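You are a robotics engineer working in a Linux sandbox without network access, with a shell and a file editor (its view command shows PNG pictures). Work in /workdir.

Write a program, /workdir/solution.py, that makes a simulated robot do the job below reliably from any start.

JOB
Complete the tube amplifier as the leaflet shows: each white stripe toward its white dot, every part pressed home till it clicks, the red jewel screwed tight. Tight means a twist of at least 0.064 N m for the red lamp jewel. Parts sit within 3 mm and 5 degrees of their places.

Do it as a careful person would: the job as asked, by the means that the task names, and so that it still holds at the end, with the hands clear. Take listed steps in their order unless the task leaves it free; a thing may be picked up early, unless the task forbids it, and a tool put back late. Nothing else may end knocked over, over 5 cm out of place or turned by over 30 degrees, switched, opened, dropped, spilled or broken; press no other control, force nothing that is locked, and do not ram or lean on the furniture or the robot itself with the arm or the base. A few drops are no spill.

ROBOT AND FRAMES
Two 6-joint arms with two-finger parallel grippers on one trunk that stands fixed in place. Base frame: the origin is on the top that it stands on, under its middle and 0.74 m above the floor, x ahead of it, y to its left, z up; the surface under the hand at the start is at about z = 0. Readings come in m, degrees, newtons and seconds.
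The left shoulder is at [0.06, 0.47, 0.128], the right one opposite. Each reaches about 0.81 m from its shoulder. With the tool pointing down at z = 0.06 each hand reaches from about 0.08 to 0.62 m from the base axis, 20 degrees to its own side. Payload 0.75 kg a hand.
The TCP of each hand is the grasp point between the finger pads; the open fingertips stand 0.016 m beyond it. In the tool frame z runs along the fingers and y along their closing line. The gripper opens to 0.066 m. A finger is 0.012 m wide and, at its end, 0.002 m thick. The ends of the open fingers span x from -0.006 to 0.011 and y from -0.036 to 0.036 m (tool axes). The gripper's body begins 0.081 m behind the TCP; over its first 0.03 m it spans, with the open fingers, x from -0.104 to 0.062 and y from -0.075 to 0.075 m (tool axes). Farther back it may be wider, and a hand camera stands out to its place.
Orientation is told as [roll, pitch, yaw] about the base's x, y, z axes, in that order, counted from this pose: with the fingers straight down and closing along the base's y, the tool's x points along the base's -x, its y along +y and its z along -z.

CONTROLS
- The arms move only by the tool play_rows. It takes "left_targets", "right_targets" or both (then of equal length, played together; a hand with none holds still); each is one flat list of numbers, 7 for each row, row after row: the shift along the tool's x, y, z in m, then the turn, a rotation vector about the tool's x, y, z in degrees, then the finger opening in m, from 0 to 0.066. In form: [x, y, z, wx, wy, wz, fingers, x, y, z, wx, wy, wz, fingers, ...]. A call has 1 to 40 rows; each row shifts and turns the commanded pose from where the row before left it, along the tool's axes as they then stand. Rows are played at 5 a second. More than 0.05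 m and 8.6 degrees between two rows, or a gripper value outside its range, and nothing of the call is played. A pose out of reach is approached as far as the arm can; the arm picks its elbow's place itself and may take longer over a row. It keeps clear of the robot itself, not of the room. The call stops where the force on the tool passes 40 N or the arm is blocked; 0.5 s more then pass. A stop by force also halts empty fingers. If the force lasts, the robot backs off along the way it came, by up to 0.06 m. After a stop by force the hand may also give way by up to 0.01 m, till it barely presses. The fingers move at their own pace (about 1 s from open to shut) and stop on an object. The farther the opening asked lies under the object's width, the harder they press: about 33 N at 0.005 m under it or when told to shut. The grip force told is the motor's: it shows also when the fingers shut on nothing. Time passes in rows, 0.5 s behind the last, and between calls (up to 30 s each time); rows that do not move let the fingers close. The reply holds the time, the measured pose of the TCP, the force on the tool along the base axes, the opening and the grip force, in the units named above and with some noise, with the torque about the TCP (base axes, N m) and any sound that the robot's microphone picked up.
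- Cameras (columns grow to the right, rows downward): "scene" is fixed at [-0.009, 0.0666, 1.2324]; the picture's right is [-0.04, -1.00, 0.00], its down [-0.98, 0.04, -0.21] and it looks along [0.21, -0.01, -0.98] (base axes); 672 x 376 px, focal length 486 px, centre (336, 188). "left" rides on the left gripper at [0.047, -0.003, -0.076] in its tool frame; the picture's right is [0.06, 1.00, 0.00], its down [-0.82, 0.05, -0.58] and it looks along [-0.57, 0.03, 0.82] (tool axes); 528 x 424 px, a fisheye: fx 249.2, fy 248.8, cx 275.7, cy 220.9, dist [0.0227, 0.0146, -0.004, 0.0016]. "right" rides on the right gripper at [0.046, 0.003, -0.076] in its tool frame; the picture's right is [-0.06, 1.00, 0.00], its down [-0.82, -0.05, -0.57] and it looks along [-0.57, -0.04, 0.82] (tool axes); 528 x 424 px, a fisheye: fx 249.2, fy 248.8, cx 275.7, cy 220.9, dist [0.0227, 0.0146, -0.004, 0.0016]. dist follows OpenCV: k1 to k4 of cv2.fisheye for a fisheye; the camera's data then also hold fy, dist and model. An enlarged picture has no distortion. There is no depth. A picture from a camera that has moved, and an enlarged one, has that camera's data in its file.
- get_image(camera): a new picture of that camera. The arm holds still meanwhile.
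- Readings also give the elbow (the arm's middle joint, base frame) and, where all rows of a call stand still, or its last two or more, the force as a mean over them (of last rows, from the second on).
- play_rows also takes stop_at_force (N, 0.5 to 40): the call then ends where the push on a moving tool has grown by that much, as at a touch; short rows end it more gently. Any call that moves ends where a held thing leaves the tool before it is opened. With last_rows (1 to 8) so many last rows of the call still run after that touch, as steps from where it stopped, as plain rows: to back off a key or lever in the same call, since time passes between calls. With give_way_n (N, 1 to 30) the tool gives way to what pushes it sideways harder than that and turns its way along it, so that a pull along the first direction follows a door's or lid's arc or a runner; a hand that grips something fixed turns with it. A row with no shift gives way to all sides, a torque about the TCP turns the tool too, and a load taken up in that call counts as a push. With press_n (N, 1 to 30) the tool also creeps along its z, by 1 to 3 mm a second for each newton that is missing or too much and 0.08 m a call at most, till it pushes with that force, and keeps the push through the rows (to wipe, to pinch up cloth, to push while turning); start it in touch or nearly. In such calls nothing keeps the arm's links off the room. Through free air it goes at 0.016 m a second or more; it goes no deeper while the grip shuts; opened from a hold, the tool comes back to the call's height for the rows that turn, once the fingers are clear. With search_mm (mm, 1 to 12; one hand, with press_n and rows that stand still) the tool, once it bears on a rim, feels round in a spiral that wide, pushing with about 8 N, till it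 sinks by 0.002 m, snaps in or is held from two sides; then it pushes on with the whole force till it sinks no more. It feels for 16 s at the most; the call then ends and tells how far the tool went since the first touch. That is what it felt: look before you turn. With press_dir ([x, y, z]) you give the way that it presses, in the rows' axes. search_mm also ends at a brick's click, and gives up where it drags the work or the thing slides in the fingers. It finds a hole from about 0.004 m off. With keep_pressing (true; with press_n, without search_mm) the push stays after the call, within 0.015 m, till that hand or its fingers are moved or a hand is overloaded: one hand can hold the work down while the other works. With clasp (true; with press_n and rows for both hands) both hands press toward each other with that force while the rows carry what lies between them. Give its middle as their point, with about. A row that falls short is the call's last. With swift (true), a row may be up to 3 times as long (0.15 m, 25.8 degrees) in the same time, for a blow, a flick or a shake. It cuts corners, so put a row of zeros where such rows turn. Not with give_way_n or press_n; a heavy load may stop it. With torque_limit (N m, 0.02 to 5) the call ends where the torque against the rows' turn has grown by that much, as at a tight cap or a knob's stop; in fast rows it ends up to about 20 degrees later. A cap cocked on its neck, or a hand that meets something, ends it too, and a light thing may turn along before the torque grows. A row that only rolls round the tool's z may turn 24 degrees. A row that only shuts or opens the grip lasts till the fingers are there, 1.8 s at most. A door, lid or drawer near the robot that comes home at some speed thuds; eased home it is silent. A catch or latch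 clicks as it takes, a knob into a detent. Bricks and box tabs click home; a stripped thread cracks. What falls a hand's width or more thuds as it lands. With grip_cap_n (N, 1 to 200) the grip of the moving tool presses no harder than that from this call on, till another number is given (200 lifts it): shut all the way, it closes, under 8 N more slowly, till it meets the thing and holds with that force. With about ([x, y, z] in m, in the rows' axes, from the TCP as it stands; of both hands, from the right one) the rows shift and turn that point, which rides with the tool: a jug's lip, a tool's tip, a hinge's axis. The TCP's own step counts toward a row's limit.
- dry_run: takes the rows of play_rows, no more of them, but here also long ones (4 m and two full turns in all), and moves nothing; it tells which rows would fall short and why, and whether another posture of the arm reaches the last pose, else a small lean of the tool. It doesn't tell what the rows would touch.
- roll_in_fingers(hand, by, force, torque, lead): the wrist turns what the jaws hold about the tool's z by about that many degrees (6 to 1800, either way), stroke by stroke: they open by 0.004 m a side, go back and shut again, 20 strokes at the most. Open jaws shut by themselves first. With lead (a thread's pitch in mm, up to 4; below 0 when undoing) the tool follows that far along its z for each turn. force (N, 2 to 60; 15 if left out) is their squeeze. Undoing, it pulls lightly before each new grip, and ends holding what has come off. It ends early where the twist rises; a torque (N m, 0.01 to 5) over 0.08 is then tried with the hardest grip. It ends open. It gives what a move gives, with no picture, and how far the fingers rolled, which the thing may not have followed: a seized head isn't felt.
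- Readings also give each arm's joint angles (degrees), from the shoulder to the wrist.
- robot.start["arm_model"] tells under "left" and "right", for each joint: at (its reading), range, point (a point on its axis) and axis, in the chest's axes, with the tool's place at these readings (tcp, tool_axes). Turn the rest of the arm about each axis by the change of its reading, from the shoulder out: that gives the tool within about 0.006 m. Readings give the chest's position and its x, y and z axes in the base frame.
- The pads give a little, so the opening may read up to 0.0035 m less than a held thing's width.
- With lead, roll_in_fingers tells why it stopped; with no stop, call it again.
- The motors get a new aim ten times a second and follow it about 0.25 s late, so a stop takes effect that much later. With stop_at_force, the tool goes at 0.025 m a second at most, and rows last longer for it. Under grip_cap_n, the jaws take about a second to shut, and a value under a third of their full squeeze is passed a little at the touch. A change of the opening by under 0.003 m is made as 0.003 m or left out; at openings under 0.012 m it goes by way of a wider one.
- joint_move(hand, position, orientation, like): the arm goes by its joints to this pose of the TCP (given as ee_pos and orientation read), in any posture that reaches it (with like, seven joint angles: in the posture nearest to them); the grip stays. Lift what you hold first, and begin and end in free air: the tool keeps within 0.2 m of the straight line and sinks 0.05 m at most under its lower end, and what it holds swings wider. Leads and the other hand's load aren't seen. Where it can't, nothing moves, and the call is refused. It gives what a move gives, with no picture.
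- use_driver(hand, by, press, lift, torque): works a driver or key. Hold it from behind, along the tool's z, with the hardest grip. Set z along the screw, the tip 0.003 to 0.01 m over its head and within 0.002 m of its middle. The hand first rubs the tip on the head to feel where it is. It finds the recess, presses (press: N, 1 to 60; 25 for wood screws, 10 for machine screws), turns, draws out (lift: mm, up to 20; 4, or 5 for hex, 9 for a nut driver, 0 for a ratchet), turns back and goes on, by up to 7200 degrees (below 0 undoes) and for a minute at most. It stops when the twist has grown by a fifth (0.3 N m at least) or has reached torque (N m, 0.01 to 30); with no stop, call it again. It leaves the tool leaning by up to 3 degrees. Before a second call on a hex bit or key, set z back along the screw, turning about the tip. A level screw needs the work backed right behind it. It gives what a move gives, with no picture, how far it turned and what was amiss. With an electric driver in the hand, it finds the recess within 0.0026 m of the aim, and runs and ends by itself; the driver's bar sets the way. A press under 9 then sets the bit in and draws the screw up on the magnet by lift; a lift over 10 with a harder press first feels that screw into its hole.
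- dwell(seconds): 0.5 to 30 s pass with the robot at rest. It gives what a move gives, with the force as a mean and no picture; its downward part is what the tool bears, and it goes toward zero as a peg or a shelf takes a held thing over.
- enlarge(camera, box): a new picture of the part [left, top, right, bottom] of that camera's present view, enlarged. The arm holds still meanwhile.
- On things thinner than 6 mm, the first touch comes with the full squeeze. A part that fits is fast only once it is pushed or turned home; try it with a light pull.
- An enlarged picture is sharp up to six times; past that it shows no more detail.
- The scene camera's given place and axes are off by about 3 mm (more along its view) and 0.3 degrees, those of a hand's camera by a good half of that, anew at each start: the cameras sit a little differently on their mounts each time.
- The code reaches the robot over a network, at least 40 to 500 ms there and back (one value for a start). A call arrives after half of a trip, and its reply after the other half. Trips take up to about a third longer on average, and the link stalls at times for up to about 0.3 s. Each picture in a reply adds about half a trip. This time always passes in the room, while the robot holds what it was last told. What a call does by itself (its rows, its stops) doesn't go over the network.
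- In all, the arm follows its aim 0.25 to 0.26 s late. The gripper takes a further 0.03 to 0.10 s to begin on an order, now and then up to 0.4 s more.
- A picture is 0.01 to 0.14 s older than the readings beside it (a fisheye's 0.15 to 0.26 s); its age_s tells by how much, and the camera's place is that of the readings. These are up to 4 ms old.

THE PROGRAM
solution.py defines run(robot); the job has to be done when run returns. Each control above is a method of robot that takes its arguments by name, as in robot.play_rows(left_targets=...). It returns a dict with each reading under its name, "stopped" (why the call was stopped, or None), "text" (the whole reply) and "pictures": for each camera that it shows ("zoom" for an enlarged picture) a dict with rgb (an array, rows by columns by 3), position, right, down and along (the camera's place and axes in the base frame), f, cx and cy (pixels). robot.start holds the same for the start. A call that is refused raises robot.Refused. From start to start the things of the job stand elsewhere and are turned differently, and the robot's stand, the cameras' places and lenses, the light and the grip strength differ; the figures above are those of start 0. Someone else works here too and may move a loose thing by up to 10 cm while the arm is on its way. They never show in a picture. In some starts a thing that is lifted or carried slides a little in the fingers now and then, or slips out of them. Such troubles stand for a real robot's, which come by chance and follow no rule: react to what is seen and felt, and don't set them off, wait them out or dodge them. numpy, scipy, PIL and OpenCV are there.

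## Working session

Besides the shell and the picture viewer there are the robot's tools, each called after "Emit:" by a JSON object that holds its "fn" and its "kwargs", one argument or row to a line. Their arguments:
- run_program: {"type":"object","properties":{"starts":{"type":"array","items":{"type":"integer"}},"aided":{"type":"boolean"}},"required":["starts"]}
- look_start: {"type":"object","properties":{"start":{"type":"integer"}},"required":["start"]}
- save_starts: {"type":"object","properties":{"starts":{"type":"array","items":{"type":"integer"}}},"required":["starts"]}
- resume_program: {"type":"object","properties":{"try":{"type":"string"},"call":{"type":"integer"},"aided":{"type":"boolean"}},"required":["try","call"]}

Start 0 reads:
t: 0.0
left_ee_pos: [0.2854, 0.2104, 0.311]
left_orientation: [0.7, 0.7, -0.1]
left_force: [-0.2, -0.3, 0.1]
left_ft_torque: [0.03, -0.01, -0.02]
left_finger_gap: 0.066
left_finger_force: 0.0
left_joint angles: [49.0, -0.1, 0.0, 74.1, 0.1, 107.0, 48.9]
left_elbow: [0.099, 0.426, 0.4278]
right_ee_pos: [0.2807, -0.0631, 0.2779]
right_orientation: [-1.0, 0.6, 0.5]
right_force: [0.4, 0.4, 1.0]
right_ft_torque: [0.0, 0.02, -0.04]
right_finger_gap: 0.066
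right_finger_force: 0.0
right_joint angles: [61.5, 26.5, 0.0, 42.4, 0.1, 112.3, 61.0]
right_elbow: [0.1491, -0.305, 0.3699]
chest position: [-0.0, 0.0001, 0.1283]
chest axes: [[1.0, 0.0, 0.0], [0.0, 1.0, 0.0], [0.0, 0.0, 1.0]]
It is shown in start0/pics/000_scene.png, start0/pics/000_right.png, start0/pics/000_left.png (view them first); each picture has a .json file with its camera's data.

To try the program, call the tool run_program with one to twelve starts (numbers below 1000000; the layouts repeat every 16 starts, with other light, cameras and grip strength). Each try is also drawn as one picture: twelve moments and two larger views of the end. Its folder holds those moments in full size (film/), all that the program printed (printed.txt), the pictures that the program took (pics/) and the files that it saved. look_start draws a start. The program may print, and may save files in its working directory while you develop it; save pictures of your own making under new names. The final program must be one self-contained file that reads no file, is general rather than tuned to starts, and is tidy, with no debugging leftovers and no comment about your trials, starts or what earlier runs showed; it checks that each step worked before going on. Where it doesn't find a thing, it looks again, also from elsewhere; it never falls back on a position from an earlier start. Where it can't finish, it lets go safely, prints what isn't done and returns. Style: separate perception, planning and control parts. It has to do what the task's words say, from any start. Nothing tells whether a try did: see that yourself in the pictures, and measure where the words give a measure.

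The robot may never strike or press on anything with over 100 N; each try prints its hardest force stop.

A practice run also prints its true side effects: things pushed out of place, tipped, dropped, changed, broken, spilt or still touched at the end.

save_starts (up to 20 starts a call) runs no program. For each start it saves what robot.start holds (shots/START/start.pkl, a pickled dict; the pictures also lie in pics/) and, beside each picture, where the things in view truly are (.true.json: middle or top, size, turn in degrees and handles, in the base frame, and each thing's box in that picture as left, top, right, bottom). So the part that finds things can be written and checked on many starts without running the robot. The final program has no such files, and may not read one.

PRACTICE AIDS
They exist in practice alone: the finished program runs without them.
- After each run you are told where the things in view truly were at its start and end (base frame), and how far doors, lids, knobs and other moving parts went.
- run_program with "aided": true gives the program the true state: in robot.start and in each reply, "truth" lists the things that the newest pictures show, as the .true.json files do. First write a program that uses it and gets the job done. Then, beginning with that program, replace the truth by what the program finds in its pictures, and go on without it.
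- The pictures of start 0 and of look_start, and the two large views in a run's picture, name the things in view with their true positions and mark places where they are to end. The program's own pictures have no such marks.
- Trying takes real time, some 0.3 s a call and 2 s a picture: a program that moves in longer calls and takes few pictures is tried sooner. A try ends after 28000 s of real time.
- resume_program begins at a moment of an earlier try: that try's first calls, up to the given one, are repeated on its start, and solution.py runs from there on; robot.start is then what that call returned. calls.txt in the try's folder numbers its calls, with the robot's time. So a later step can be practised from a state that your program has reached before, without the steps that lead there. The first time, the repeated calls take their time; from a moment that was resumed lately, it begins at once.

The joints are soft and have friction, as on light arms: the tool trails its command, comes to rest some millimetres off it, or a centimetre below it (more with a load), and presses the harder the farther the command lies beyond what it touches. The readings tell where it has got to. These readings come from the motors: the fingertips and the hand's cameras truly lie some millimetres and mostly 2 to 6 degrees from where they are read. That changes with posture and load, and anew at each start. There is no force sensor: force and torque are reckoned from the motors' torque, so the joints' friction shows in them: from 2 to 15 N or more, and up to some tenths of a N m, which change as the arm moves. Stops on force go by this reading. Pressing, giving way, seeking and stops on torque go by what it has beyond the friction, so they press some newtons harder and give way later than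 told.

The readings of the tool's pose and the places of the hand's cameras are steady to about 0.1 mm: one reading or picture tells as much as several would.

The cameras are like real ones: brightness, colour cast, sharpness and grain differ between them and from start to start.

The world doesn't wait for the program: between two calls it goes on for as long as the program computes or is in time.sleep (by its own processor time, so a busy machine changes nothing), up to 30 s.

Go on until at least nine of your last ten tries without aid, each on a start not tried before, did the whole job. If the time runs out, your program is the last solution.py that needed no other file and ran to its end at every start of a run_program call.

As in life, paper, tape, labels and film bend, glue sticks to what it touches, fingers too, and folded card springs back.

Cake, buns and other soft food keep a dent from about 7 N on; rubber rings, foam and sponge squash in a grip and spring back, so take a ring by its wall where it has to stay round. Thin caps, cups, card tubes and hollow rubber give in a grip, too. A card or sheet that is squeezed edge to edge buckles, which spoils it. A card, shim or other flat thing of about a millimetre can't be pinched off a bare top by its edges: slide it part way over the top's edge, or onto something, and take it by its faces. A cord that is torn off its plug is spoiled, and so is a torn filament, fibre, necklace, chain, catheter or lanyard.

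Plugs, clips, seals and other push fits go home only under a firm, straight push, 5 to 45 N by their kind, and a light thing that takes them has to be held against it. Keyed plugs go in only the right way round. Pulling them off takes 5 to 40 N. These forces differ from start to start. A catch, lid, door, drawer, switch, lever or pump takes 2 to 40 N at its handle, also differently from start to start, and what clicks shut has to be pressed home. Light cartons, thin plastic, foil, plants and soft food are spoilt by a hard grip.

```bash
cd /workdir; ls -laR . | head -50; cat start0/pics/*.json; nproc; free -g
```

```text
.:
total 16
drwxr-xr-x  4 agent agent 4096 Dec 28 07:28 .
drwxr-xr-x 22 root  root  4096 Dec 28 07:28 ..
drwxr-xr-x  2 agent agent 4096 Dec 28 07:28 pics
drwxr-xr-x  3 agent agent 4096 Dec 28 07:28 start0

./pics:
total 8
drwxr-xr-x 2 agent agent 4096 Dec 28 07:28 .
drwxr-xr-x 4 agent agent 4096 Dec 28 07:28 ..

./start0:
total 12
drwxr-xr-x 3 agent agent 4096 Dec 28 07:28 .
drwxr-xr-x 4 agent agent 4096 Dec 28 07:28 ..
drwxr-xr-x 2 agent agent 4096 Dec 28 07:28 pics

./start0/pics:
total 964
drwxr-xr-x 2 agent agent   4096 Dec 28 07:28 .
drwxr-xr-x 3 agent agent   4096 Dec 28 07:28 ..
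-rw-r--r-- 1 agent agent    271 Jan  1  1970 000_left.json
-rw-r--r-- 1 agent agent 324262 Jan  1  1970 000_left.png
-rw-r--r-- 1 agent agent    276 Jan  1  1970 000_right.json
-rw-r--r-- 1 agent agent 289902 Jan  1  1970 000_right.png
-rw-r--r-- 1 agent agent    199 Jan  1  1970 000_scene.json
-rw-r--r-- 1 agent agent 347464 Jan  1  1970 000_scene.png
{"position": [0.2397, 0.2059, 0.3876], "right": [-0.0571, 0.9983, 0.0125], "down": [0.8237, 0.04, 0.5656], "along": [0.5641, 0.0426, -0.8246], "f": 249.2, "cx": 275.7, "cy": 220.9, "fy": 248.8, "dist": [0.0227, 0.0146, -0.004, 0.0016], "model": "fisheye", "age_s": 0.244}{"position": [0.2352, -0.0592, 0.3547], "right": [0.0517, 0.9985, -0.0195], "down": [0.8238, -0.0316, 0.5661], "along": [0.5647, -0.0453, -0.8241], "f": 249.2, "cx": 275.7, "cy": 220.9, "fy": 248.8, "dist": [0.0227, 0.0146, -0.004, 0.0016], "model": "fisheye", "age_s": 0.253}{"position": [-0.009, 0.0666, 1.2324], "right": [-0.0418, -0.9991, 0.0], "down": [-0.9767, 0.0408, -0.2108], "along": [0.2106, -0.0088, -0.9775], "f": 486.0, "cx": 336.0, "cy": 188.0, "age_s": 0.087}2
               total        used        free      shared  buff/cache   available
Mem:               3           0           3           0           0           3
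Swap:              0           0           0
```

View /workdir/start0/pics/000_scene.png

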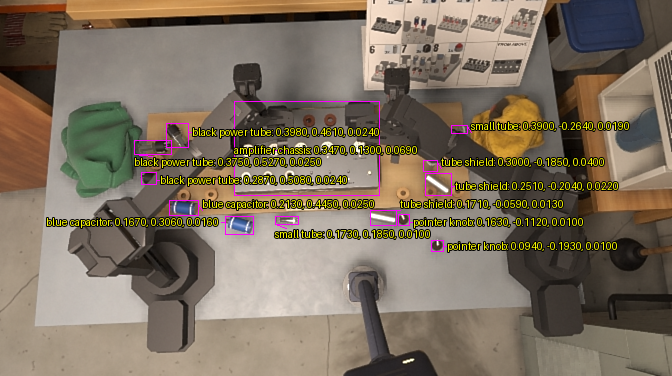

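View /workdir/start0/pics/000_right.png

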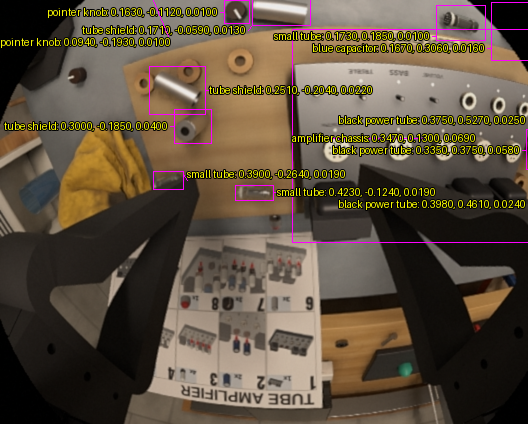

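View /workdir/start0/pics/000_left.png

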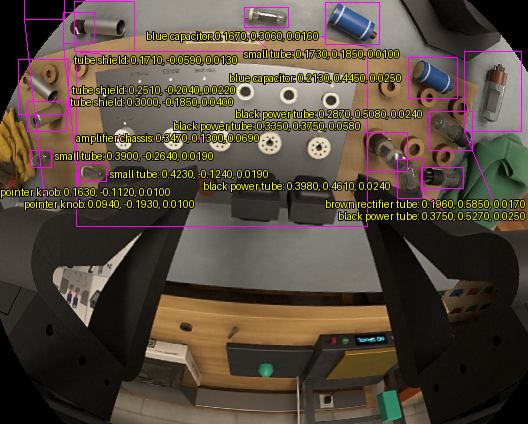

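Emit:
{"fn": "save_starts", "kwargs": {
  "starts": [0,1,2,3,4,5,6,7,8,9,10,11,12,13,14,15]
}}

```text
shots/0: start.pkl, pics/000_scene.true.json, pics/000_right.true.json, pics/000_left.true.json
shots/1: start.pkl, pics/000_scene.true.json, pics/000_right.true.json, pics/000_left.true.json
shots/2: start.pkl, pics/000_scene.true.json, pics/000_right.true.json, pics/000_left.true.json
shots/3: start.pkl, pics/000_scene.true.json, pics/000_right.true.json, pics/000_left.true.json
shots/4: start.pkl, pics/000_scene.true.json, pics/000_right.true.json, pics/000_left.true.json
shots/5: start.pkl, pics/000_scene.true.json, pics/000_right.true.json, pics/000_left.true.json
shots/6: start.pkl, pics/000_scene.true.json, pics/000_right.true.json, pics/000_left.true.json
shots/7: start.pkl, pics/000_scene.true.json, pics/000_right.true.json, pics/000_left.true.json
shots/8: start.pkl, pics/000_scene.true.json, pics/000_right.true.json, pics/000_left.true.json
shots/9: start.pkl, pics/000_scene.true.json, pics/000_right.true.json, pics/000_left.true.json
shots/10: start.pkl, pics/000_scene.true.json, pics/000_right.true.json, pics/000_left.true.json
shots/11: start.pkl, pics/000_scene.true.json, pics/000_right.true.json, pics/000_left.true.json
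shots/12: start.pkl, pics/000_scene.true.json, pics/000_right.true.json, pics/000_left.true.json
shots/13: start.pkl, pics/000_scene.true.json, pics/000_right.true.json, pics/000_left.true.json
shots/14: start.pkl, pics/000_scene.true.json, pics/000_right.true.json, pics/000_left.true.json
shots/15: start.pkl, pics/000_scene.true.json, pics/000_right.true.json, pics/000_left.true.json
```

```bash
cd /workdir; ls -R shots/0; cat shots/0/pics/000_scene.true.json; echo; python3 -c "
import pickle
s=pickle.load(open('shots/0/start.pkl','rb'))
for k,v in s.items():
    if k=='pictures':
        for c,p in v.items(): print(c,{a:(b.shape if a=='rgb' else b) for a,b in p.items()})
    else: print(k,':',v)
"; python3 -V; pip list 2>/dev/null
```

```text
shots/0:
pics
start.pkl

shots/0/pics:
000_left.json
000_left.png
000_left.true.json
000_right.json
000_right.png
000_right.true.json
000_scene.json
000_scene.png
000_scene.true.json
{"time_s": 0.0, "things": [{"name": "amplifier chassis", "centre": [0.347, 0.13, 0.069], "size": [0.36, 0.21, 0.12], "yaw": -90.0, "tilt": 0, "foot_top_z": [0.009, 0.129], "box": [234, 101, 379, 195]}, {"name": "small tube", "centre": [0.173, 0.185, 0.01], "size": [0.021, 0.021, 0.057], "yaw": 176.0, "tilt": 90, "foot_top_z": [-0.004, 0.024], "box": [275, 216, 298, 224]}, {"name": "small tube", "centre": [0.423, -0.124, 0.019], "size": [0.021, 0.021, 0.057], "yaw": 173.0, "tilt": 90, "foot_top_z": [0.006, 0.032]}, {"name": "small tube", "centre": [0.39, -0.264, 0.019], "size": [0.021, 0.021, 0.057], "yaw": -166.0, "tilt": 90, "foot_top_z": [0.007, 0.032], "box": [451, 125, 467, 133]}, {"name": "blue capacitor", "centre": [0.167, 0.306, 0.016], "size": [0.032, 0.032, 0.067], "yaw": 72.0, "tilt": 90, "foot_top_z": [0.0, 0.032], "box": [225, 216, 253,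 234]}, {"name": "blue capacitor", "centre": [0.213, 0.445, 0.025], "size": [0.032, 0.032, 0.067], "yaw": -9.0, "tilt": 90, "foot_top_z": [0.006, 0.043], "box": [169, 200, 198, 215]}, {"name": "brown rectifier tube", "centre": [0.196, 0.585, 0.017], "size": [0.035, 0.035, 0.107], "yaw": 96.0, "tilt": 90, "foot_top_z": [-0.007, 0.041]}, {"name": "black power tube", "centre": [0.335, 0.375, 0.058], "size": [0.032, 0.032, 0.093], "yaw": -113.0, "tilt": 0, "foot_top_z": [0.011, 0.104]}, {"name": "black power tube", "centre": [0.398, 0.461, 0.024], "size": [0.032, 0.032, 0.093], "yaw": -62.0, "tilt": 92, "foot_top_z": [0.004, 0.045], "box": [166, 123, 188, 147]}, {"name": "black power tube", "centre": [0.375, 0.527, 0.025], "size": [0.032, 0.032, 0.093], "yaw": 114.0, "tilt": 92, "foot_top_z": [0.006, 0.043], "box": [134, 140, 171, 154]}, {"name": "black power tube", "centre": [0.287, 0.508, 0.024], "size": [0.032, 0.032, 0.093], "yaw": -22.0, "tilt": 92, "foot_top_z": [0.004, 0.045], "box": [141, 172, 156, 184]}, {"name": "tube shield", "centre": [0.171, -0.059, 0.013], "size": [0.027, 0.026, 0.062], "yaw": -14.0, "tilt": 90, "foot_top_z": [0.0, 0.026], "box": [370, 210, 396, 225]}, {"name": "tube shield", "centre": [0.3, -0.185, 0.04], "size": [0.027, 0.026, 0.062], "yaw": -78.0, "tilt": 0, "foot_top_z": [0.009, 0.071], "box": [423, 160, 437, 171]}, {"name": "tube shield", "centre": [0.251, -0.204, 0.022], "size": [0.027, 0.026, 0.062], "yaw": -39.0, "tilt": 90, "foot_top_z": [0.009, 0.035], "box": [425, 173, 451, 195]}, {"name": "pointer knob", "centre": [0.163, -0.112, 0.01], "size": [0.026, 0.026, 0.019], "yaw": 112.0, "tilt": 0, "foot_top_z": [0.0, 0.019], "box": [398, 214, 409, 225]}, {"name": "pointer knob", "centre": [0.094, -0.193, 0.01], "size": [0.026, 0.026, 0.019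], "yaw": 91.0, "tilt": 0, "foot_top_z": [0.0, 0.019], "box": [431, 240, 443, 251]}]}
stopped : None
text : t: 0.0
left_ee_pos: [0.2854, 0.2104, 0.311]
left_orientation: [0.7, 0.7, -0.1]
left_force: [-0.2, -0.3, 0.1]
left_ft_torque: [0.03, -0.01, -0.02]
left_finger_gap: 0.066
left_finger_force: 0.0
left_joint angles: [49.0, -0.1, 0.0, 74.1, 0.1, 107.0, 48.9]
left_elbow: [0.099, 0.426, 0.4278]
right_ee_pos: [0.2807, -0.0631, 0.2779]
right_orientation: [-1.0, 0.6, 0.5]
right_force: [0.4, 0.4, 1.0]
right_ft_torque: [0.0, 0.02, -0.04]
right_finger_gap: 0.066
right_finger_force: 0.0
right_joint angles: [61.5, 26.5, 0.0, 42.4, 0.1, 112.3, 61.0]
right_elbow: [0.1491, -0.305, 0.3699]
chest position: [-0.0, 0.0001, 0.1283]
chest axes: [[1.0, 0.0, 0.0], [0.0, 1.0, 0.0], [0.0, 0.0, 1.0]]
t : 0.0
left_ee_pos : [0.2854, 0.2104, 0.311]
left_orientation : [0.7, 0.7, -0.1]
left_force : [-0.2, -0.3, 0.1]
left_ft_torque : [0.03, -0.01, -0.02]
left_finger_gap : 0.066
left_finger_force : 0.0
left_joint angles : [49.0, -0.1, 0.0, 74.1, 0.1, 107.0, 48.9]
left_elbow : [0.099, 0.426, 0.4278]
right_ee_pos : [0.2807, -0.0631, 0.2779]
right_orientation : [-1.0, 0.6, 0.5]
right_force : [0.4, 0.4, 1.0]
right_ft_torque : [0.0, 0.02, -0.04]
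right_finger_gap : 0.066
right_finger_force : 0.0
right_joint angles : [61.5, 26.5, 0.0, 42.4, 0.1, 112.3, 61.0]
right_elbow : [0.1491, -0.305, 0.3699]
chest position : [-0.0, 0.0001, 0.1283]
chest axes : [[1.0, 0.0, 0.0], [0.0, 1.0, 0.0], [0.0, 0.0, 1.0]]
scene {'position': array([-0.009 ,  0.0666,  1.2324]), 'right': array([-0.0418, -0.9991,  0.    ]), 'down': array([-0.9767,  0.0408, -0.2108]), 'along': array([ 0.2106, -0.0088, -0.9775]), 'f': 486.0, 'cx': 336.0, 'cy': 188.0, 'age_s': 0.087, 'rgb': (376, 672, 3)}
right {'position': array([ 0.2352, -0.0592,  0.3547]), 'right': array([ 0.0517,  0.9985, -0.0195]), 'down': array([ 0.8238, -0.0316,  0.5661]), 'along': array([ 0.5647, -0.0453, -0.8241]), 'f': 249.2, 'cx': 275.7, 'cy': 220.9, 'fy': 248.8, 'dist': array([ 0.0227,  0.0146, -0.004 ,  0.0016]), 'model': 'fisheye', 'age_s': 0.253, 'rgb': (424, 528, 3)}
left {'position': array([0.2397, 0.2059, 0.3876]), 'right': array([-0.0571,  0.9983,  0.0125]), 'down': array([0.8237, 0.04  , 0.5656]), 'along': array([ 0.5641,  0.0426, -0.8246]), 'f': 249.2, 'cx': 275.7, 'cy': 220.9, 'fy': 248.8, 'dist': array([ 0.0227,  0.0146, -0.004 ,  0.0016]), 'model': 'fisheye', 'age_s': 0.244, 'rgb': (424, 528, 3)}
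arm_model : {'left': {'at': [49.03, -0.13, 0.0, 74.14, 0.07, 106.99, 48.88], 'range': [[-175.0, 175.0], [-104.0, 70.0], [0.0, 0.0], [2.0, 178.0], [-175.0, 175.0], [-105.0, 126.0], [-175.0, 175.0]], 'point': [[0.06, 0.47, -0.048], [0.06, 0.47, 0.0], [0.06, 0.47, 0.0], [0.0986, 0.4255, 0.3002], [0.2247, 0.2804, 0.3552], [0.2877, 0.2078, 0.3828], [0.2864, 0.2091, 0.2781]], 'axis': [[0.0, 0.0, -1.0], [0.755, 0.6557, 0.0], [0.0, 0.0, 0.0], [0.755, 0.6557, 0.0], [-0.6303, 0.7259, -0.2754], [0.7553, 0.6554, -0.0012], [0.0124, -0.0125, 0.9998]], 'slides': [False, False, False, False, False, False, False], 'tcp': [0.2853, 0.2103, 0.1831], 'tool_axes': [[-0.9999, 0.0021, 0.0117], [0.0022, 0.9999, 0.0125], [-0.0116, 0.0125, -0.9999]]}, 'right': {'at': [61.49, 26.51, 0.0, 42.42, 0.11, 112.31, 61.0], 'range': [[-175.0, 175.0], [-104.0, 70.0], [0.0, 0.0], [2.0, 178.0], [-175.0, 175.0], [-105.0, 126.0], [-175.0, 175.0]], 'point': [[0.06, -0.47, -0.048], [0.06, -0.47, 0.0], [0.06, -0.47, 0.0], [0.1493, -0.3055, 0.2419], [0.2384, -0.1415, 0.3138], [0.283, -0.0595, 0.3497], [0.2817, -0.0614, 0.245]], 'axis': [[0.0, 0.0, 1.0], [-0.8788, 0.4773, 0.0], [0.0, 0.0, 0.0], [-0.8788, 0.4773, 0.0], [0.4454, 0.82, 0.3594], [-0.8791, 0.4766, 0.0018], [-0.012, -0.0183, -0.9998]], 'slides': [False, False, False, False, False, False, False], 'tcp': [0.2806, -0.0631, 0.15], 'tool_axes': [[-0.9999, -0.0085, 0.0113], [-0.0087, 0.9998, -0.0182], [-0.0112, -0.0182, -0.9998]]}}
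Python 3.13.15
```

```bash
cd /workdir; python3 -c "
import numpy, scipy, cv2, PIL; print(numpy.__version__, scipy.__version__, cv2.__version__, PIL.__version__)"; python3 -c "import torch" ; python3 -c "import sklearn"; python3 -c "import matplotlib"; python3 -c "import numba"; which gcc g++ cc clang; lscpu | head -30; df -h /workdir /tmp
python3 - <<'E'
import json,glob
for s in range(16):
    seen={}
    for c in ['scene','left','right']:
        for t in json.load(open(f'shots/{s}/pics/000_{c}.true.json'))['things']:
            seen[(t['name'],tuple(t['centre']))]=t
    print('---',s)
    for k,t in sorted(seen.items()):
        print('  ',t['name'],t['centre'],t['size'] if s<1 or 'chassis' in t['name'] or 'jewel' in t['name'] else '',t['yaw'],t['tilt'],t['foot_top_z'],{a:b for a,b in t.items() if a not in('name','centre','size','yaw','tilt','foot_top_z','box')} or '')
E
```

```text
2.3.5 1.16.1 4.12.0 12.3.0
Filesystem      Size  Used Avail Use% Mounted on
/dev/vda        252G  1.4G   80G   2% /
/dev/vda        252G  1.4G   80G   2% /
--- 0
   amplifier chassis [0.347, 0.13, 0.069] [0.36, 0.21, 0.12] -90.0 0 [0.009, 0.129] 
   black power tube [0.287, 0.508, 0.024] [0.032, 0.032, 0.093] -22.0 92 [0.004, 0.045] 
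   black power tube [0.335, 0.375, 0.058] [0.032, 0.032, 0.093] -113.0 0 [0.011, 0.104] 
   black power tube [0.375, 0.527, 0.025] [0.032, 0.032, 0.093] 114.0 92 [0.006, 0.043] 
   black power tube [0.398, 0.461, 0.024] [0.032, 0.032, 0.093] -62.0 92 [0.004, 0.045] 
   blue capacitor [0.167, 0.306, 0.016] [0.032, 0.032, 0.067] 72.0 90 [0.0, 0.032] 
   blue capacitor [0.213, 0.445, 0.025] [0.032, 0.032, 0.067] -9.0 90 [0.006, 0.043] 
   brown rectifier tube [0.196, 0.585, 0.017] [0.035, 0.035, 0.107] 96.0 90 [-0.007, 0.041] 
   pointer knob [0.094, -0.193, 0.01] [0.026, 0.026, 0.019] 91.0 0 [0.0, 0.019] 
   pointer knob [0.163, -0.112, 0.01] [0.026, 0.026, 0.019] 112.0 0 [0.0, 0.019] 
   small tube [0.173, 0.185, 0.01] [0.021, 0.021, 0.057] 176.0 90 [-0.004, 0.024] 
   small tube [0.39, -0.264, 0.019] [0.021, 0.021, 0.057] -166.0 90 [0.007, 0.032] 
   small tube [0.423, -0.124, 0.019] [0.021, 0.021, 0.057] 173.0 90 [0.006, 0.032] 
   tube shield [0.171, -0.059, 0.013] [0.027, 0.026, 0.062] -14.0 90 [0.0, 0.026] 
   tube shield [0.251, -0.204, 0.022] [0.027, 0.026, 0.062] -39.0 90 [0.009, 0.035] 
   tube shield [0.3, -0.185, 0.04] [0.027, 0.026, 0.062] -78.0 0 [0.009, 0.071] 
--- 1
   amplifier chassis [0.347, 0.13, 0.069] [0.36, 0.21, 0.12] -90.0 0 [0.009, 0.129] 
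   black power tube [0.335, 0.375, 0.058]  -113.0 0 [0.011, 0.104] 
   black power tube [0.404, 0.519, 0.024]  -93.0 92 [0.004, 0.045] 
   black power tube [0.51, 0.38, 0.015]  176.0 92 [-0.005, 0.036] 
   black power tube [0.523, 0.142, 0.015]  -177.0 92 [-0.005, 0.036] 
   blue capacitor [0.145, 0.293, 0.016]  -52.0 90 [0.0, 0.032] 
   blue capacitor [0.383, 0.465, 0.025]  167.0 90 [0.006, 0.044] 
   brown rectifier tube [0.46, 0.472, 0.026]  -72.0 90 [0.006, 0.047] 
   pointer knob [0.131, -0.123, 0.01]  -88.0 0 [0.0, 0.019] 
   pointer knob [0.419, -0.155, 0.019]  -22.0 0 [0.009, 0.028] 
   small tube [0.154, -0.001, 0.01]  29.0 90 [0.0, 0.021] 
   small tube [0.176, -0.305, 0.01]  -159.0 90 [-0.004, 0.024] 
   small tube [0.461, -0.264, 0.019]  165.0 90 [0.005, 0.034] 
   tube shield [0.149, -0.262, 0.013]  94.0 90 [0.0, 0.026] 
   tube shield [0.197, 0.064, 0.022]  139.0 90 [0.009, 0.035] 
   tube shield [0.3, -0.185, 0.04]  -78.0 0 [0.009, 0.071] 
--- 2
   amplifier chassis [0.347, 0.03, 0.069] [0.36, 0.21, 0.12] -90.0 0 [0.009, 0.129] 
   black power tube [0.146, 0.326, 0.015]  108.0 92 [-0.005, 0.036] 
   black power tube [0.335, 0.275, 0.058]  -113.0 0 [0.011, 0.104] 
   black power tube [0.384, 0.348, 0.024]  7.0 92 [0.004, 0.045] 
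   black power tube [0.52, 0.216, 0.015]  -46.0 92 [-0.005, 0.036] 
   blue capacitor [0.174, 0.138, 0.02]  127.0 79 [-0.003, 0.043] 
   blue capacitor [0.41, 0.42, 0.025]  -3.0 90 [0.006, 0.044] 
   brown rectifier tube [0.293, 0.396, 0.026]  -178.0 90 [0.006, 0.047] 
   pointer knob [0.146, -0.141, 0.01]  123.0 0 [0.0, 0.019] 
   pointer knob [0.4, -0.279, 0.019]  -78.0 0 [0.009, 0.028] 
   small tube [0.139, -0.239, 0.01]  180.0 90 [0.0, 0.021] 
   small tube [0.189, -0.422, 0.01]  -85.0 90 [0.0, 0.021] 
   small tube [0.264, -0.382, 0.019]  -93.0 90 [0.006, 0.033] 
   tube shield [0.18, 0.037, 0.018]  -30.0 98 [-0.002, 0.038] 
   tube shield [0.3, -0.285, 0.04]  -78.0 0 [0.009, 0.071] 
   tube shield [0.467, -0.358, 0.022]  133.0 90 [0.009, 0.035] 
--- 3
   amplifier chassis [0.347, -0.07, 0.069] [0.36, 0.21, 0.12] -90.0 0 [0.009, 0.129] 
   black power tube [0.228, 0.433, 0.015]  -104.0 92 [-0.008, 0.039] 
   black power tube [0.313, 0.279, 0.025]  -137.0 92 [0.007, 0.042] 
   black power tube [0.335, 0.175, 0.058]  -113.0 0 [0.011, 0.104] 
   black power tube [0.4, 0.324, 0.024]  -91.0 92 [0.004, 0.045] 
   blue capacitor [0.197, 0.17, 0.025]  57.0 90 [0.006, 0.044] 
   blue capacitor [0.245, 0.245, 0.045]  -97.0 0 [0.011, 0.078] 
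   brown rectifier tube [0.142, 0.307, 0.017]  -140.0 90 [-0.003, 0.038] 
   pointer knob [0.127, -0.268, 0.01]  -34.0 0 [0.0, 0.019] 
   pointer knob [0.581, -0.145, 0.01]  -45.0 0 [0.0, 0.019] 
   small tube [0.165, -0.194, 0.01]  64.0 90 [-0.004, 0.024] 
   small tube [0.209, -0.533, 0.01]  43.0 90 [0.0, 0.021] 
   small tube [0.457, -0.434, 0.019]  -95.0 90 [0.007, 0.032] 
   tube shield [0.179, -0.042, 0.019]  82.0 79 [0.0, 0.038] 
   tube shield [0.276, -0.432, 0.022]  154.0 90 [0.009, 0.035] 
   tube shield [0.3, -0.385, 0.04]  -78.0 0 [0.009, 0.071] 
--- 4
   amplifier chassis [0.347, 0.13, 0.069] [0.36, 0.21, 0.12] -90.0 0 [0.009, 0.129] 
   black power tube [0.335, 0.375, 0.058]  -113.0 0 [0.011, 0.104] 
   black power tube [0.409, 0.444, 0.024]  18.0 92 [0.004, 0.045] 
   black power tube [0.527, 0.37, 0.015]  -31.0 92 [-0.005, 0.036] 
   black power tube [0.56, 0.193, 0.015]  -84.0 92 [-0.005, 0.036] 
   blue capacitor [0.231, 0.346, 0.025]  73.0 90 [0.006, 0.043] 
   blue capacitor [0.459, 0.453, 0.025]  100.0 90 [0.006, 0.044] 
   brown rectifier tube [0.517, 0.292, 0.017]  -137.0 90 [-0.007, 0.041] 
   pointer knob [0.152, -0.291, 0.01]  70.0 0 [0.0, 0.019] 
   pointer knob [0.384, -0.135, 0.019]  -61.0 0 [0.009, 0.028] 
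   small tube [0.197, 0.127, 0.019]  25.0 90 [0.007, 0.031] 
   small tube [0.208, -0.343, 0.01]  7.0 90 [0.0, 0.021] 
   small tube [0.466, -0.254, 0.019]  142.0 90 [0.007, 0.031] 
   tube shield [0.155, -0.131, 0.013]  76.0 90 [-0.005, 0.031] 
   tube shield [0.3, -0.185, 0.04]  -78.0 0 [0.009, 0.071] 
   tube shield [0.319, -0.244, 0.022]  -87.0 90 [0.009, 0.035] 
--- 5
   amplifier chassis [0.347, 0.03, 0.069] [0.36, 0.21, 0.12] -90.0 0 [0.009, 0.129] 
   black power tube [0.137, 0.29, 0.015]  -149.0 92 [-0.005, 0.036] 
   black power tube [0.335, 0.275, 0.058]  -113.0 0 [0.011, 0.104] 
   black power tube [0.508, 0.108, 0.02]  43.0 99 [-0.006, 0.046] 
   black power tube [0.527, 0.274, 0.015]  87.0 92 [-0.005, 0.036] 
   blue capacitor [0.119, 0.211, 0.016]  -44.0 90 [-0.006, 0.038] 
   blue capacitor [0.422, 0.372, 0.025]  48.0 90 [0.004, 0.046] 
   brown rectifier tube [0.263, 0.376, 0.027]  -92.0 90 [0.003, 0.05] 
   pointer knob [0.105, -0.11, 0.01]  113.0 0 [0.0, 0.019] 
   pointer knob [0.404, -0.259, 0.019]  165.0 0 [0.009, 0.028] 
   small tube [0.235, -0.447, 0.01]  145.0 90 [0.0, 0.021] 
   small tube [0.261, -0.174, 0.019]  63.0 90 [0.006, 0.033] 
   small tube [0.293, -0.342, 0.019]  144.0 90 [0.006, 0.032] 
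   tube shield [0.122, -0.027, 0.013]  149.0 90 [-0.005, 0.031] 
   tube shield [0.3, -0.285, 0.04]  -78.0 0 [0.009, 0.071] 
   tube shield [0.454, -0.358, 0.022]  -55.0 90 [0.009, 0.035] 
--- 6
   amplifier chassis [0.344, 0.031, 0.069] [0.36, 0.21, 0.12] -90.0 0 [0.009, 0.129] 
   black power tube [0.289, 0.389, 0.024]  -179.0 92 [0.004, 0.045] 
   black power tube [0.332, 0.276, 0.058]  -113.0 0 [0.011, 0.104] 
   black power tube [0.446, 0.325, 0.024]  -103.0 92 [0.004, 0.045] 
   black power tube [0.535, 0.023, 0.015]  -164.0 92 [-0.005, 0.036] 
   blue capacitor [0.165, 0.246, 0.016]  41.0 90 [0.0, 0.032] 
   blue capacitor [0.388, 0.36, 0.025]  118.0 90 [0.009, 0.042] 
   brown rectifier tube [0.173, 0.342, 0.023]  -131.0 99 [-0.005, 0.052] 
   pointer knob [0.184, -0.348, 0.015]  130.0 32 [-0.003, 0.032] 
   pointer knob [0.219, -0.256, 0.019]  -50.0 0 [0.009, 0.028] 
   small tube [0.139, -0.346, 0.01]  -147.0 90 [0.0, 0.021] 
   small tube [0.211, -0.187, 0.019]  -46.0 90 [0.009, 0.03] 
   small tube [0.416, -0.382, 0.019]  53.0 90 [0.007, 0.031] 
   tube shield [0.19, -0.005, 0.022]  -101.0 108 [-0.001, 0.044] 
   tube shield [0.298, -0.284, 0.04]  -78.0 0 [0.009, 0.071] 
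   tube shield [0.417, -0.243, 0.022]  -10.0 90 [0.009, 0.035] 
--- 7
   amplifier chassis [0.347, 0.13, 0.069] [0.36, 0.21, 0.12] -90.0 0 [0.009, 0.129] 
   black power tube [0.209, 0.444, 0.024]  168.0 92 [0.004, 0.045] 
   black power tube [0.335, 0.375, 0.058]  -113.0 0 [0.011, 0.104] 
   black power tube [0.447, 0.433, 0.024]  77.0 92 [0.004, 0.045] 
   black power tube [0.534, 0.187, 0.015]  63.0 92 [-0.005, 0.036] 
   blue capacitor [0.173, 0.321, 0.016]  100.0 90 [0.0, 0.032] 
   blue capacitor [0.449, 0.507, 0.025]  48.0 90 [0.007, 0.043] 
   brown rectifier tube [0.185, 0.591, 0.017]  -154.0 90 [-0.003, 0.038] 
   pointer knob [0.138, -0.267, 0.01]  -75.0 0 [0.0, 0.019] 
   pointer knob [0.28, -0.119, 0.019]  -145.0 0 [0.009, 0.028] 
   pointer knob [0.469, -0.232, 0.019]  19.0 0 [0.009, 0.028] 
   small tube [0.137, -0.012, 0.01]  -25.0 90 [0.0, 0.021] 
   small tube [0.405, -0.214, 0.02]  179.0 88 [0.007, 0.033] 
   tube shield [0.215, 0.09, 0.022]  -5.0 90 [0.009, 0.035] 
   tube shield [0.3, -0.185, 0.04]  -78.0 0 [0.009, 0.071] 
   tube shield [0.406, -0.263, 0.022]  -5.0 90 [0.009, 0.035] 
--- 8
   amplifier chassis [0.347, -0.07, 0.069] [0.36, 0.21, 0.12] -90.0 0 [0.009, 0.129] 
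   black power tube [0.335, 0.175, 0.058]  -113.0 0 [0.011, 0.104] 
   black power tube [0.337, 0.239, 0.058]  -173.0 0 [0.011, 0.104] 
   black power tube [0.537, 0.13, 0.015]  75.0 92 [-0.005, 0.036] 
   black power tube [0.558, 0.245, 0.015]  -25.0 92 [-0.008, 0.039] 
   blue capacitor [0.157, 0.302, 0.016]  111.0 90 [0.0, 0.032] 
   blue capacitor [0.284, 0.158, 0.025]  -25.0 90 [0.002, 0.048] 
   brown rectifier tube [0.333, 0.308, 0.065]  -113.0 0 [0.011, 0.118] 
   pointer knob [0.275, -0.313, 0.019]  178.0 0 [0.009, 0.028] 
   pointer knob [0.426, -0.429, 0.019]  -90.0 0 [0.009, 0.028] 
   small tube [0.252, -0.438, 0.019]  -144.0 90 [0.005, 0.034] 
   small tube [0.371, -0.336, 0.019]  -35.0 90 [0.005, 0.033] 
   small tube [0.467, -0.281, 0.019]  141.0 90 [0.007, 0.031] 
   tube shield [0.187, -0.555, 0.013]  -94.0 90 [0.0, 0.026] 
   tube shield [0.202, -0.24, 0.022]  -81.0 90 [0.009, 0.035] 
   tube shield [0.3, -0.385, 0.04]  -78.0 0 [0.009, 0.071] 
--- 9
   amplifier chassis [0.347, 0.03, 0.069] [0.36, 0.21, 0.12] -90.0 0 [0.009, 0.129] 
   black power tube [0.175, 0.365, 0.021]  -132.0 101 [-0.006, 0.048] 
   black power tube [0.335, 0.275, 0.058]  -113.0 0 [0.011, 0.104] 
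   black power tube [0.409, 0.343, 0.025]  93.0 92 [0.001, 0.049] 
   black power tube [0.514, 0.369, 0.016]  12.0 92 [-0.006, 0.037] 
   blue capacitor [0.154, 0.319, 0.016]  117.0 90 [-0.003, 0.036] 
   blue capacitor [0.389, 0.416, 0.025]  13.0 90 [0.004, 0.046] 
   brown rectifier tube [0.275, 0.394, 0.026]  146.0 90 [0.008, 0.045] 
   pointer knob [0.046, -0.121, 0.01]  82.0 0 [0.0, 0.019] 
   pointer knob [0.472, -0.212, 0.019]  127.0 0 [0.009, 0.028] 
   small tube [0.14, -0.365, 0.01]  155.0 90 [0.0, 0.021] 
   small tube [0.142, -0.118, 0.01]  -165.0 90 [0.0, 0.021] 
   small tube [0.429, -0.283, 0.019]  160.0 90 [0.006, 0.033] 
   tube shield [0.209, -0.178, 0.022]  140.0 90 [0.009, 0.035] 
   tube shield [0.3, -0.285, 0.04]  -78.0 0 [0.009, 0.071] 
   tube shield [0.416, -0.185, 0.022]  -5.0 90 [0.009, 0.035] 
--- 10
   amplifier chassis [0.347, -0.02, 0.069] [0.36, 0.21, 0.12] -90.0 0 [0.009, 0.129] 
   black power tube [0.221, 0.461, 0.015]  162.0 92 [-0.008, 0.039] 
   black power tube [0.335, 0.225, 0.058]  -113.0 0 [0.011, 0.104] 
   black power tube [0.52, 0.061, 0.015]  3.0 92 [-0.005, 0.036] 
   black power tube [0.528, 0.228, 0.015]  79.0 92 [-0.005, 0.036] 
   blue capacitor [0.154, 0.134, 0.016]  -98.0 90 [0.0, 0.032] 
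   blue capacitor [0.375, 0.348, 0.025]  161.0 90 [0.009, 0.041] 
   brown rectifier tube [0.147, 0.341, 0.017]  146.0 90 [-0.003, 0.038] 
   pointer knob [0.204, -0.196, 0.019]  -17.0 0 [0.009, 0.028] 
   pointer knob [0.301, -0.381, 0.019]  11.0 0 [0.009, 0.028] 
   small tube [0.211, -0.135, 0.019]  -32.0 90 [0.009, 0.03] 
   small tube [0.253, -0.353, 0.019]  16.0 90 [0.009, 0.03] 
   small tube [0.41, -0.27, 0.019]  -41.0 90 [0.009, 0.03] 
   tube shield [0.151, -0.228, 0.013]  -104.0 90 [0.0, 0.026] 
   tube shield [0.3, -0.335, 0.04]  -78.0 0 [0.009, 0.071] 
   tube shield [0.43, -0.414, 0.022]  136.0 90 [0.009, 0.035] 
--- 11
   amplifier chassis [0.347, 0.03, 0.069] [0.36, 0.21, 0.12] -90.0 0 [0.009, 0.129] 
   black power tube [0.304, 0.437, 0.024]  164.0 92 [0.004, 0.045] 
   black power tube [0.335, 0.275, 0.058]  -113.0 0 [0.011, 0.104] 
   black power tube [0.507, 0.154, 0.015]  168.0 92 [-0.005, 0.036] 
   black power tube [0.523, 0.285, 0.015]  9.0 92 [-0.005, 0.036] 
   blue capacitor [0.083, 0.244, 0.016]  -151.0 90 [-0.006, 0.038] 
   blue capacitor [0.159, 0.368, 0.016]  -90.0 90 [-0.003, 0.035] 
   brown rectifier tube [0.214, 0.486, 0.021]  173.0 95 [-0.004, 0.047] 
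   pointer knob [0.047, -0.293, 0.01]  139.0 0 [0.0, 0.019] 
   pointer knob [0.322, -0.232, 0.019]  -151.0 0 [0.009, 0.028] 
   small tube [0.176, -0.278, 0.015]  -130.0 102 [-0.002, 0.032] 
   small tube [0.228, -0.415, 0.01]  -116.0 90 [-0.004, 0.024] 
   small tube [0.437, -0.191, 0.019]  -12.0 90 [0.005, 0.034] 
   tube shield [0.143, -0.202, 0.013]  -166.0 90 [0.0, 0.026] 
   tube shield [0.271, -0.333, 0.022]  -178.0 90 [0.009, 0.035] 
   tube shield [0.3, -0.285, 0.04]  -78.0 0 [0.009, 0.071] 
--- 12
   amplifier chassis [0.347, 0.03, 0.069] [0.36, 0.21, 0.12] -90.0 0 [0.009, 0.129] 
   black power tube [0.145, 0.342, 0.015]  -98.0 92 [-0.005, 0.036] 
   black power tube [0.335, 0.275, 0.058]  -113.0 0 [0.011, 0.104] 
   black power tube [0.371, 0.403, 0.024]  -33.0 92 [0.004, 0.045] 
   black power tube [0.524, 0.119, 0.015]  105.0 92 [-0.005, 0.036] 
   blue capacitor [0.178, 0.186, 0.022]  -175.0 101 [0.0, 0.044] 
   blue capacitor [0.498, 0.237, 0.02]  -49.0 78 [-0.005, 0.045] 
   brown rectifier tube [0.392, 0.31, 0.034]  -85.0 76 [0.001, 0.067] 
   pointer knob [0.261, -0.229, 0.019]  -90.0 0 [0.009, 0.028] 
   pointer knob [0.369, -0.381, 0.019]  -83.0 0 [0.009, 0.028] 
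   small tube [0.14, -0.14, 0.01]  -110.0 90 [0.0, 0.021] 
   small tube [0.239, -0.422, 0.01]  -90.0 90 [0.0, 0.021] 
   small tube [0.399, -0.286, 0.019]  -141.0 90 [0.006, 0.033] 
   tube shield [0.147, -0.063, 0.013]  7.0 90 [0.0, 0.026] 
   tube shield [0.3, -0.285, 0.04]  -78.0 0 [0.009, 0.071] 
   tube shield [0.437, -0.207, 0.022]  153.0 90 [0.009, 0.035] 
--- 13
   amplifier chassis [0.347, 0.08, 0.069] [0.36, 0.21, 0.12] -90.0 0 [0.009, 0.129] 
   black power tube [0.214, 0.546, 0.015]  167.0 92 [-0.005, 0.036] 
   black power tube [0.335, 0.325, 0.058]  -113.0 0 [0.011, 0.104] 
   black power tube [0.487, 0.392, 0.021]  66.0 80 [-0.009, 0.051] 
   black power tube [0.491, 0.291, 0.021]  -53.0 81 [-0.005, 0.047] 
   blue capacitor [0.277, 0.324, 0.025]  176.0 90 [0.006, 0.044] 
   blue capacitor [0.449, 0.45, 0.025]  -19.0 90 [0.006, 0.044] 
   brown rectifier tube [0.388, 0.414, 0.026]  39.0 90 [0.002, 0.05] 
   pointer knob [0.128, -0.106, 0.01]  -123.0 0 [0.0, 0.019] 
   pointer knob [0.418, -0.229, 0.019]  23.0 0 [0.009, 0.028] 
   small tube [0.201, -0.38, 0.01]  172.0 90 [0.0, 0.021] 
   small tube [0.256, -0.178, 0.019]  -49.0 90 [0.007, 0.031] 
   small tube [0.435, -0.316, 0.019]  84.0 90 [0.006, 0.033] 
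   tube shield [0.173, -0.219, 0.018]  63.0 81 [-0.001, 0.037] 
   tube shield [0.259, -0.311, 0.022]  -17.0 90 [0.009, 0.035] 
   tube shield [0.3, -0.235, 0.04]  -78.0 0 [0.009, 0.071] 
--- 14
   amplifier chassis [0.347, 0.03, 0.069] [0.36, 0.21, 0.12] -90.0 0 [0.009, 0.129] 
   black power tube [0.129, 0.318, 0.015]  138.0 92 [-0.005, 0.036] 
   black power tube [0.17, 0.318, 0.019]  149.0 84 [-0.008, 0.047] 
   black power tube [0.335, 0.275, 0.058]  -113.0 0 [0.011, 0.104] 
   black power tube [0.526, 0.061, 0.015]  -30.0 92 [-0.005, 0.036] 
   blue capacitor [0.182, 0.098, 0.022]  -83.0 102 [-0.005, 0.05] 
   blue capacitor [0.561, 0.309, 0.016]  -45.0 90 [-0.005, 0.037] 
   brown rectifier tube [0.216, 0.498, 0.017]  161.0 90 [-0.003, 0.038] 
   pointer knob [0.093, -0.314, 0.01]  -116.0 0 [0.0, 0.019] 
   pointer knob [0.185, -0.155, 0.015]  -143.0 28 [-0.002, 0.031] 
   small tube [0.175, 0.06, 0.01]  -156.0 90 [-0.002, 0.022] 
   small tube [0.249, -0.379, 0.019]  99.0 90 [0.006, 0.032] 
   small tube [0.369, -0.311, 0.019]  143.0 90 [0.007, 0.032] 
   tube shield [0.26, -0.236, 0.022]  -38.0 90 [0.009, 0.035] 
   tube shield [0.3, -0.285, 0.04]  -78.0 0 [0.009, 0.071] 
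   tube shield [0.359, -0.371, 0.022]  97.0 90 [0.009, 0.035] 
--- 15
   amplifier chassis [0.347, 0.13, 0.069] [0.36, 0.21, 0.12] -90.0 0 [0.009, 0.129] 
   black power tube [0.21, 0.634, 0.015]  -82.0 92 [-0.005, 0.036] 
   black power tube [0.335, 0.375, 0.058]  -113.0 0 [0.011, 0.104] 
   black power tube [0.445, 0.48, 0.024]  -145.0 92 [0.004, 0.045] 
   black power tube [0.535, 0.07, 0.015]  -21.0 92 [-0.005, 0.036] 
   blue capacitor [0.113, 0.257, 0.016]  25.0 90 [-0.006, 0.038] 
   blue capacitor [0.532, 0.347, 0.016]  82.0 90 [0.0, 0.032] 
   brown rectifier tube [0.465, 0.42, 0.026]  72.0 90 [0.006, 0.047] 
   pointer knob [0.072, -0.277, 0.01]  -11.0 0 [0.0, 0.019] 
   pointer knob [0.207, 0.004, 0.019]  -58.0 0 [0.009, 0.028] 
   small tube [0.101, -0.176, 0.01]  -38.0 90 [-0.004, 0.025] 
   small tube [0.203, -0.132, 0.019]  -169.0 90 [0.007, 0.031] 
   small tube [0.245, -0.214, 0.019]  82.0 90 [0.007, 0.032] 
   tube shield [0.3, -0.185, 0.04]  -78.0 0 [0.009, 0.071] 
   tube shield [0.325, -0.103, 0.022]  -118.0 90 [0.009, 0.035] 
   tube shield [0.425, -0.166, 0.022]  167.0 90 [0.009, 0.035] Traceback (most recent call last):
  File "<string>", line 1, in <module>
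    import torch
ModuleNotFoundError: No module named 'torch'
Traceback (most recent call last):
  File "<string>", line 1, in <module>
    import sklearn
ModuleNotFoundError: No module named 'sklearn'
Traceback (most recent call last):
  File "<string>", line 1, in <module>
    import matplotlib
ModuleNotFoundError: No module named 'matplotlib'
Traceback (most recent call last):
  File "<string>", line 1, in <module>
    import numba
ModuleNotFoundError: No module named 'numba'
which: no gcc in (/usr/local/sbin:/usr/local/bin:/usr/sbin:/usr/bin:/sbin:/bin)
which: no g++ in (/usr/local/sbin:/usr/local/bin:/usr/sbin:/usr/bin:/sbin:/bin)
which: no cc in (/usr/local/sbin:/usr/local/bin:/usr/sbin:/usr/bin:/sbin:/bin)
which: no clang in (/usr/local/sbin:/usr/local/bin:/usr/sbin:/usr/bin:/sbin:/bin)
bash: lscpu: command not found
```

Emit:
{"fn": "look_start", "kwargs": {
  "start": 1
}}

```text
t: 0.0
left_ee_pos: [0.2774, 0.2206, 0.3018]
left_orientation: [0.7, 0.8, -0.2]
left_force: [0.2, 0.8, -0.1]
left_ft_torque: [-0.04, 0.01, -0.01]
left_finger_gap: 0.066
left_finger_force: 0.0
left_joint angles: [48.8, -3.2, 0.0, 79.5, 0.2, 104.7, 48.6]
left_elbow: [0.0881, 0.438, 0.4311]
right_ee_pos: [0.2861, -0.0307, 0.2509]
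right_orientation: [-1.1, 0.6, 0.5]
right_force: [-0.1, 1.3, 0.7]
right_ft_torque: [-0.06, 0.02, 0.04]
right_finger_gap: 0.066
right_finger_force: 0.0
right_joint angles: [62.7, 34.5, 0.0, 34.1, 0.1, 112.6, 62.2]
right_elbow: [0.1601, -0.275, 0.342]
chest position: [-0.0, -0.0, 0.1281]
chest axes: [[1.0, 0.0, 0.0], [0.0, 1.0, 0.0], [0.0, 0.0, 1.0]]
pictures: runs/002_start1/pics/000_scene.png, runs/002_start1/pics/000_right.png, runs/002_start1/pics/000_left.png
```

View /workdir/runs/002_start1/pics/000_scene.png

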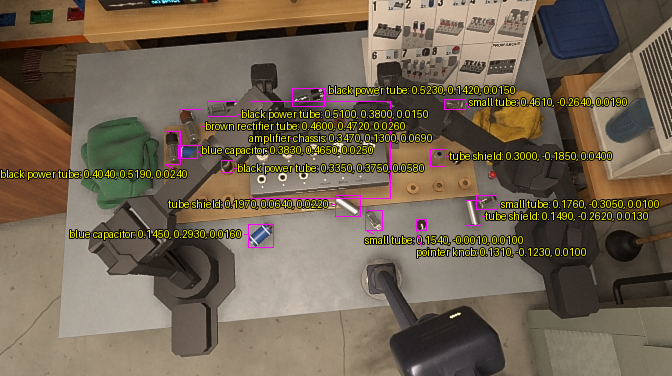

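```bash
cd /workdir; python3 - <<'E'
from PIL import Image
ims=[Image.open(f'shots/{s}/pics/000_scene.png') for s in range(16)]
for k in range(2):
    W=Image.new('RGB',(672*2,376*4))
    for i in range(8): W.paste(ims[k*8+i],((i%2)*672,(i//2)*376))
    W.save(f'pics/scenes{k}.png')
E
```

```text
(no output)
```

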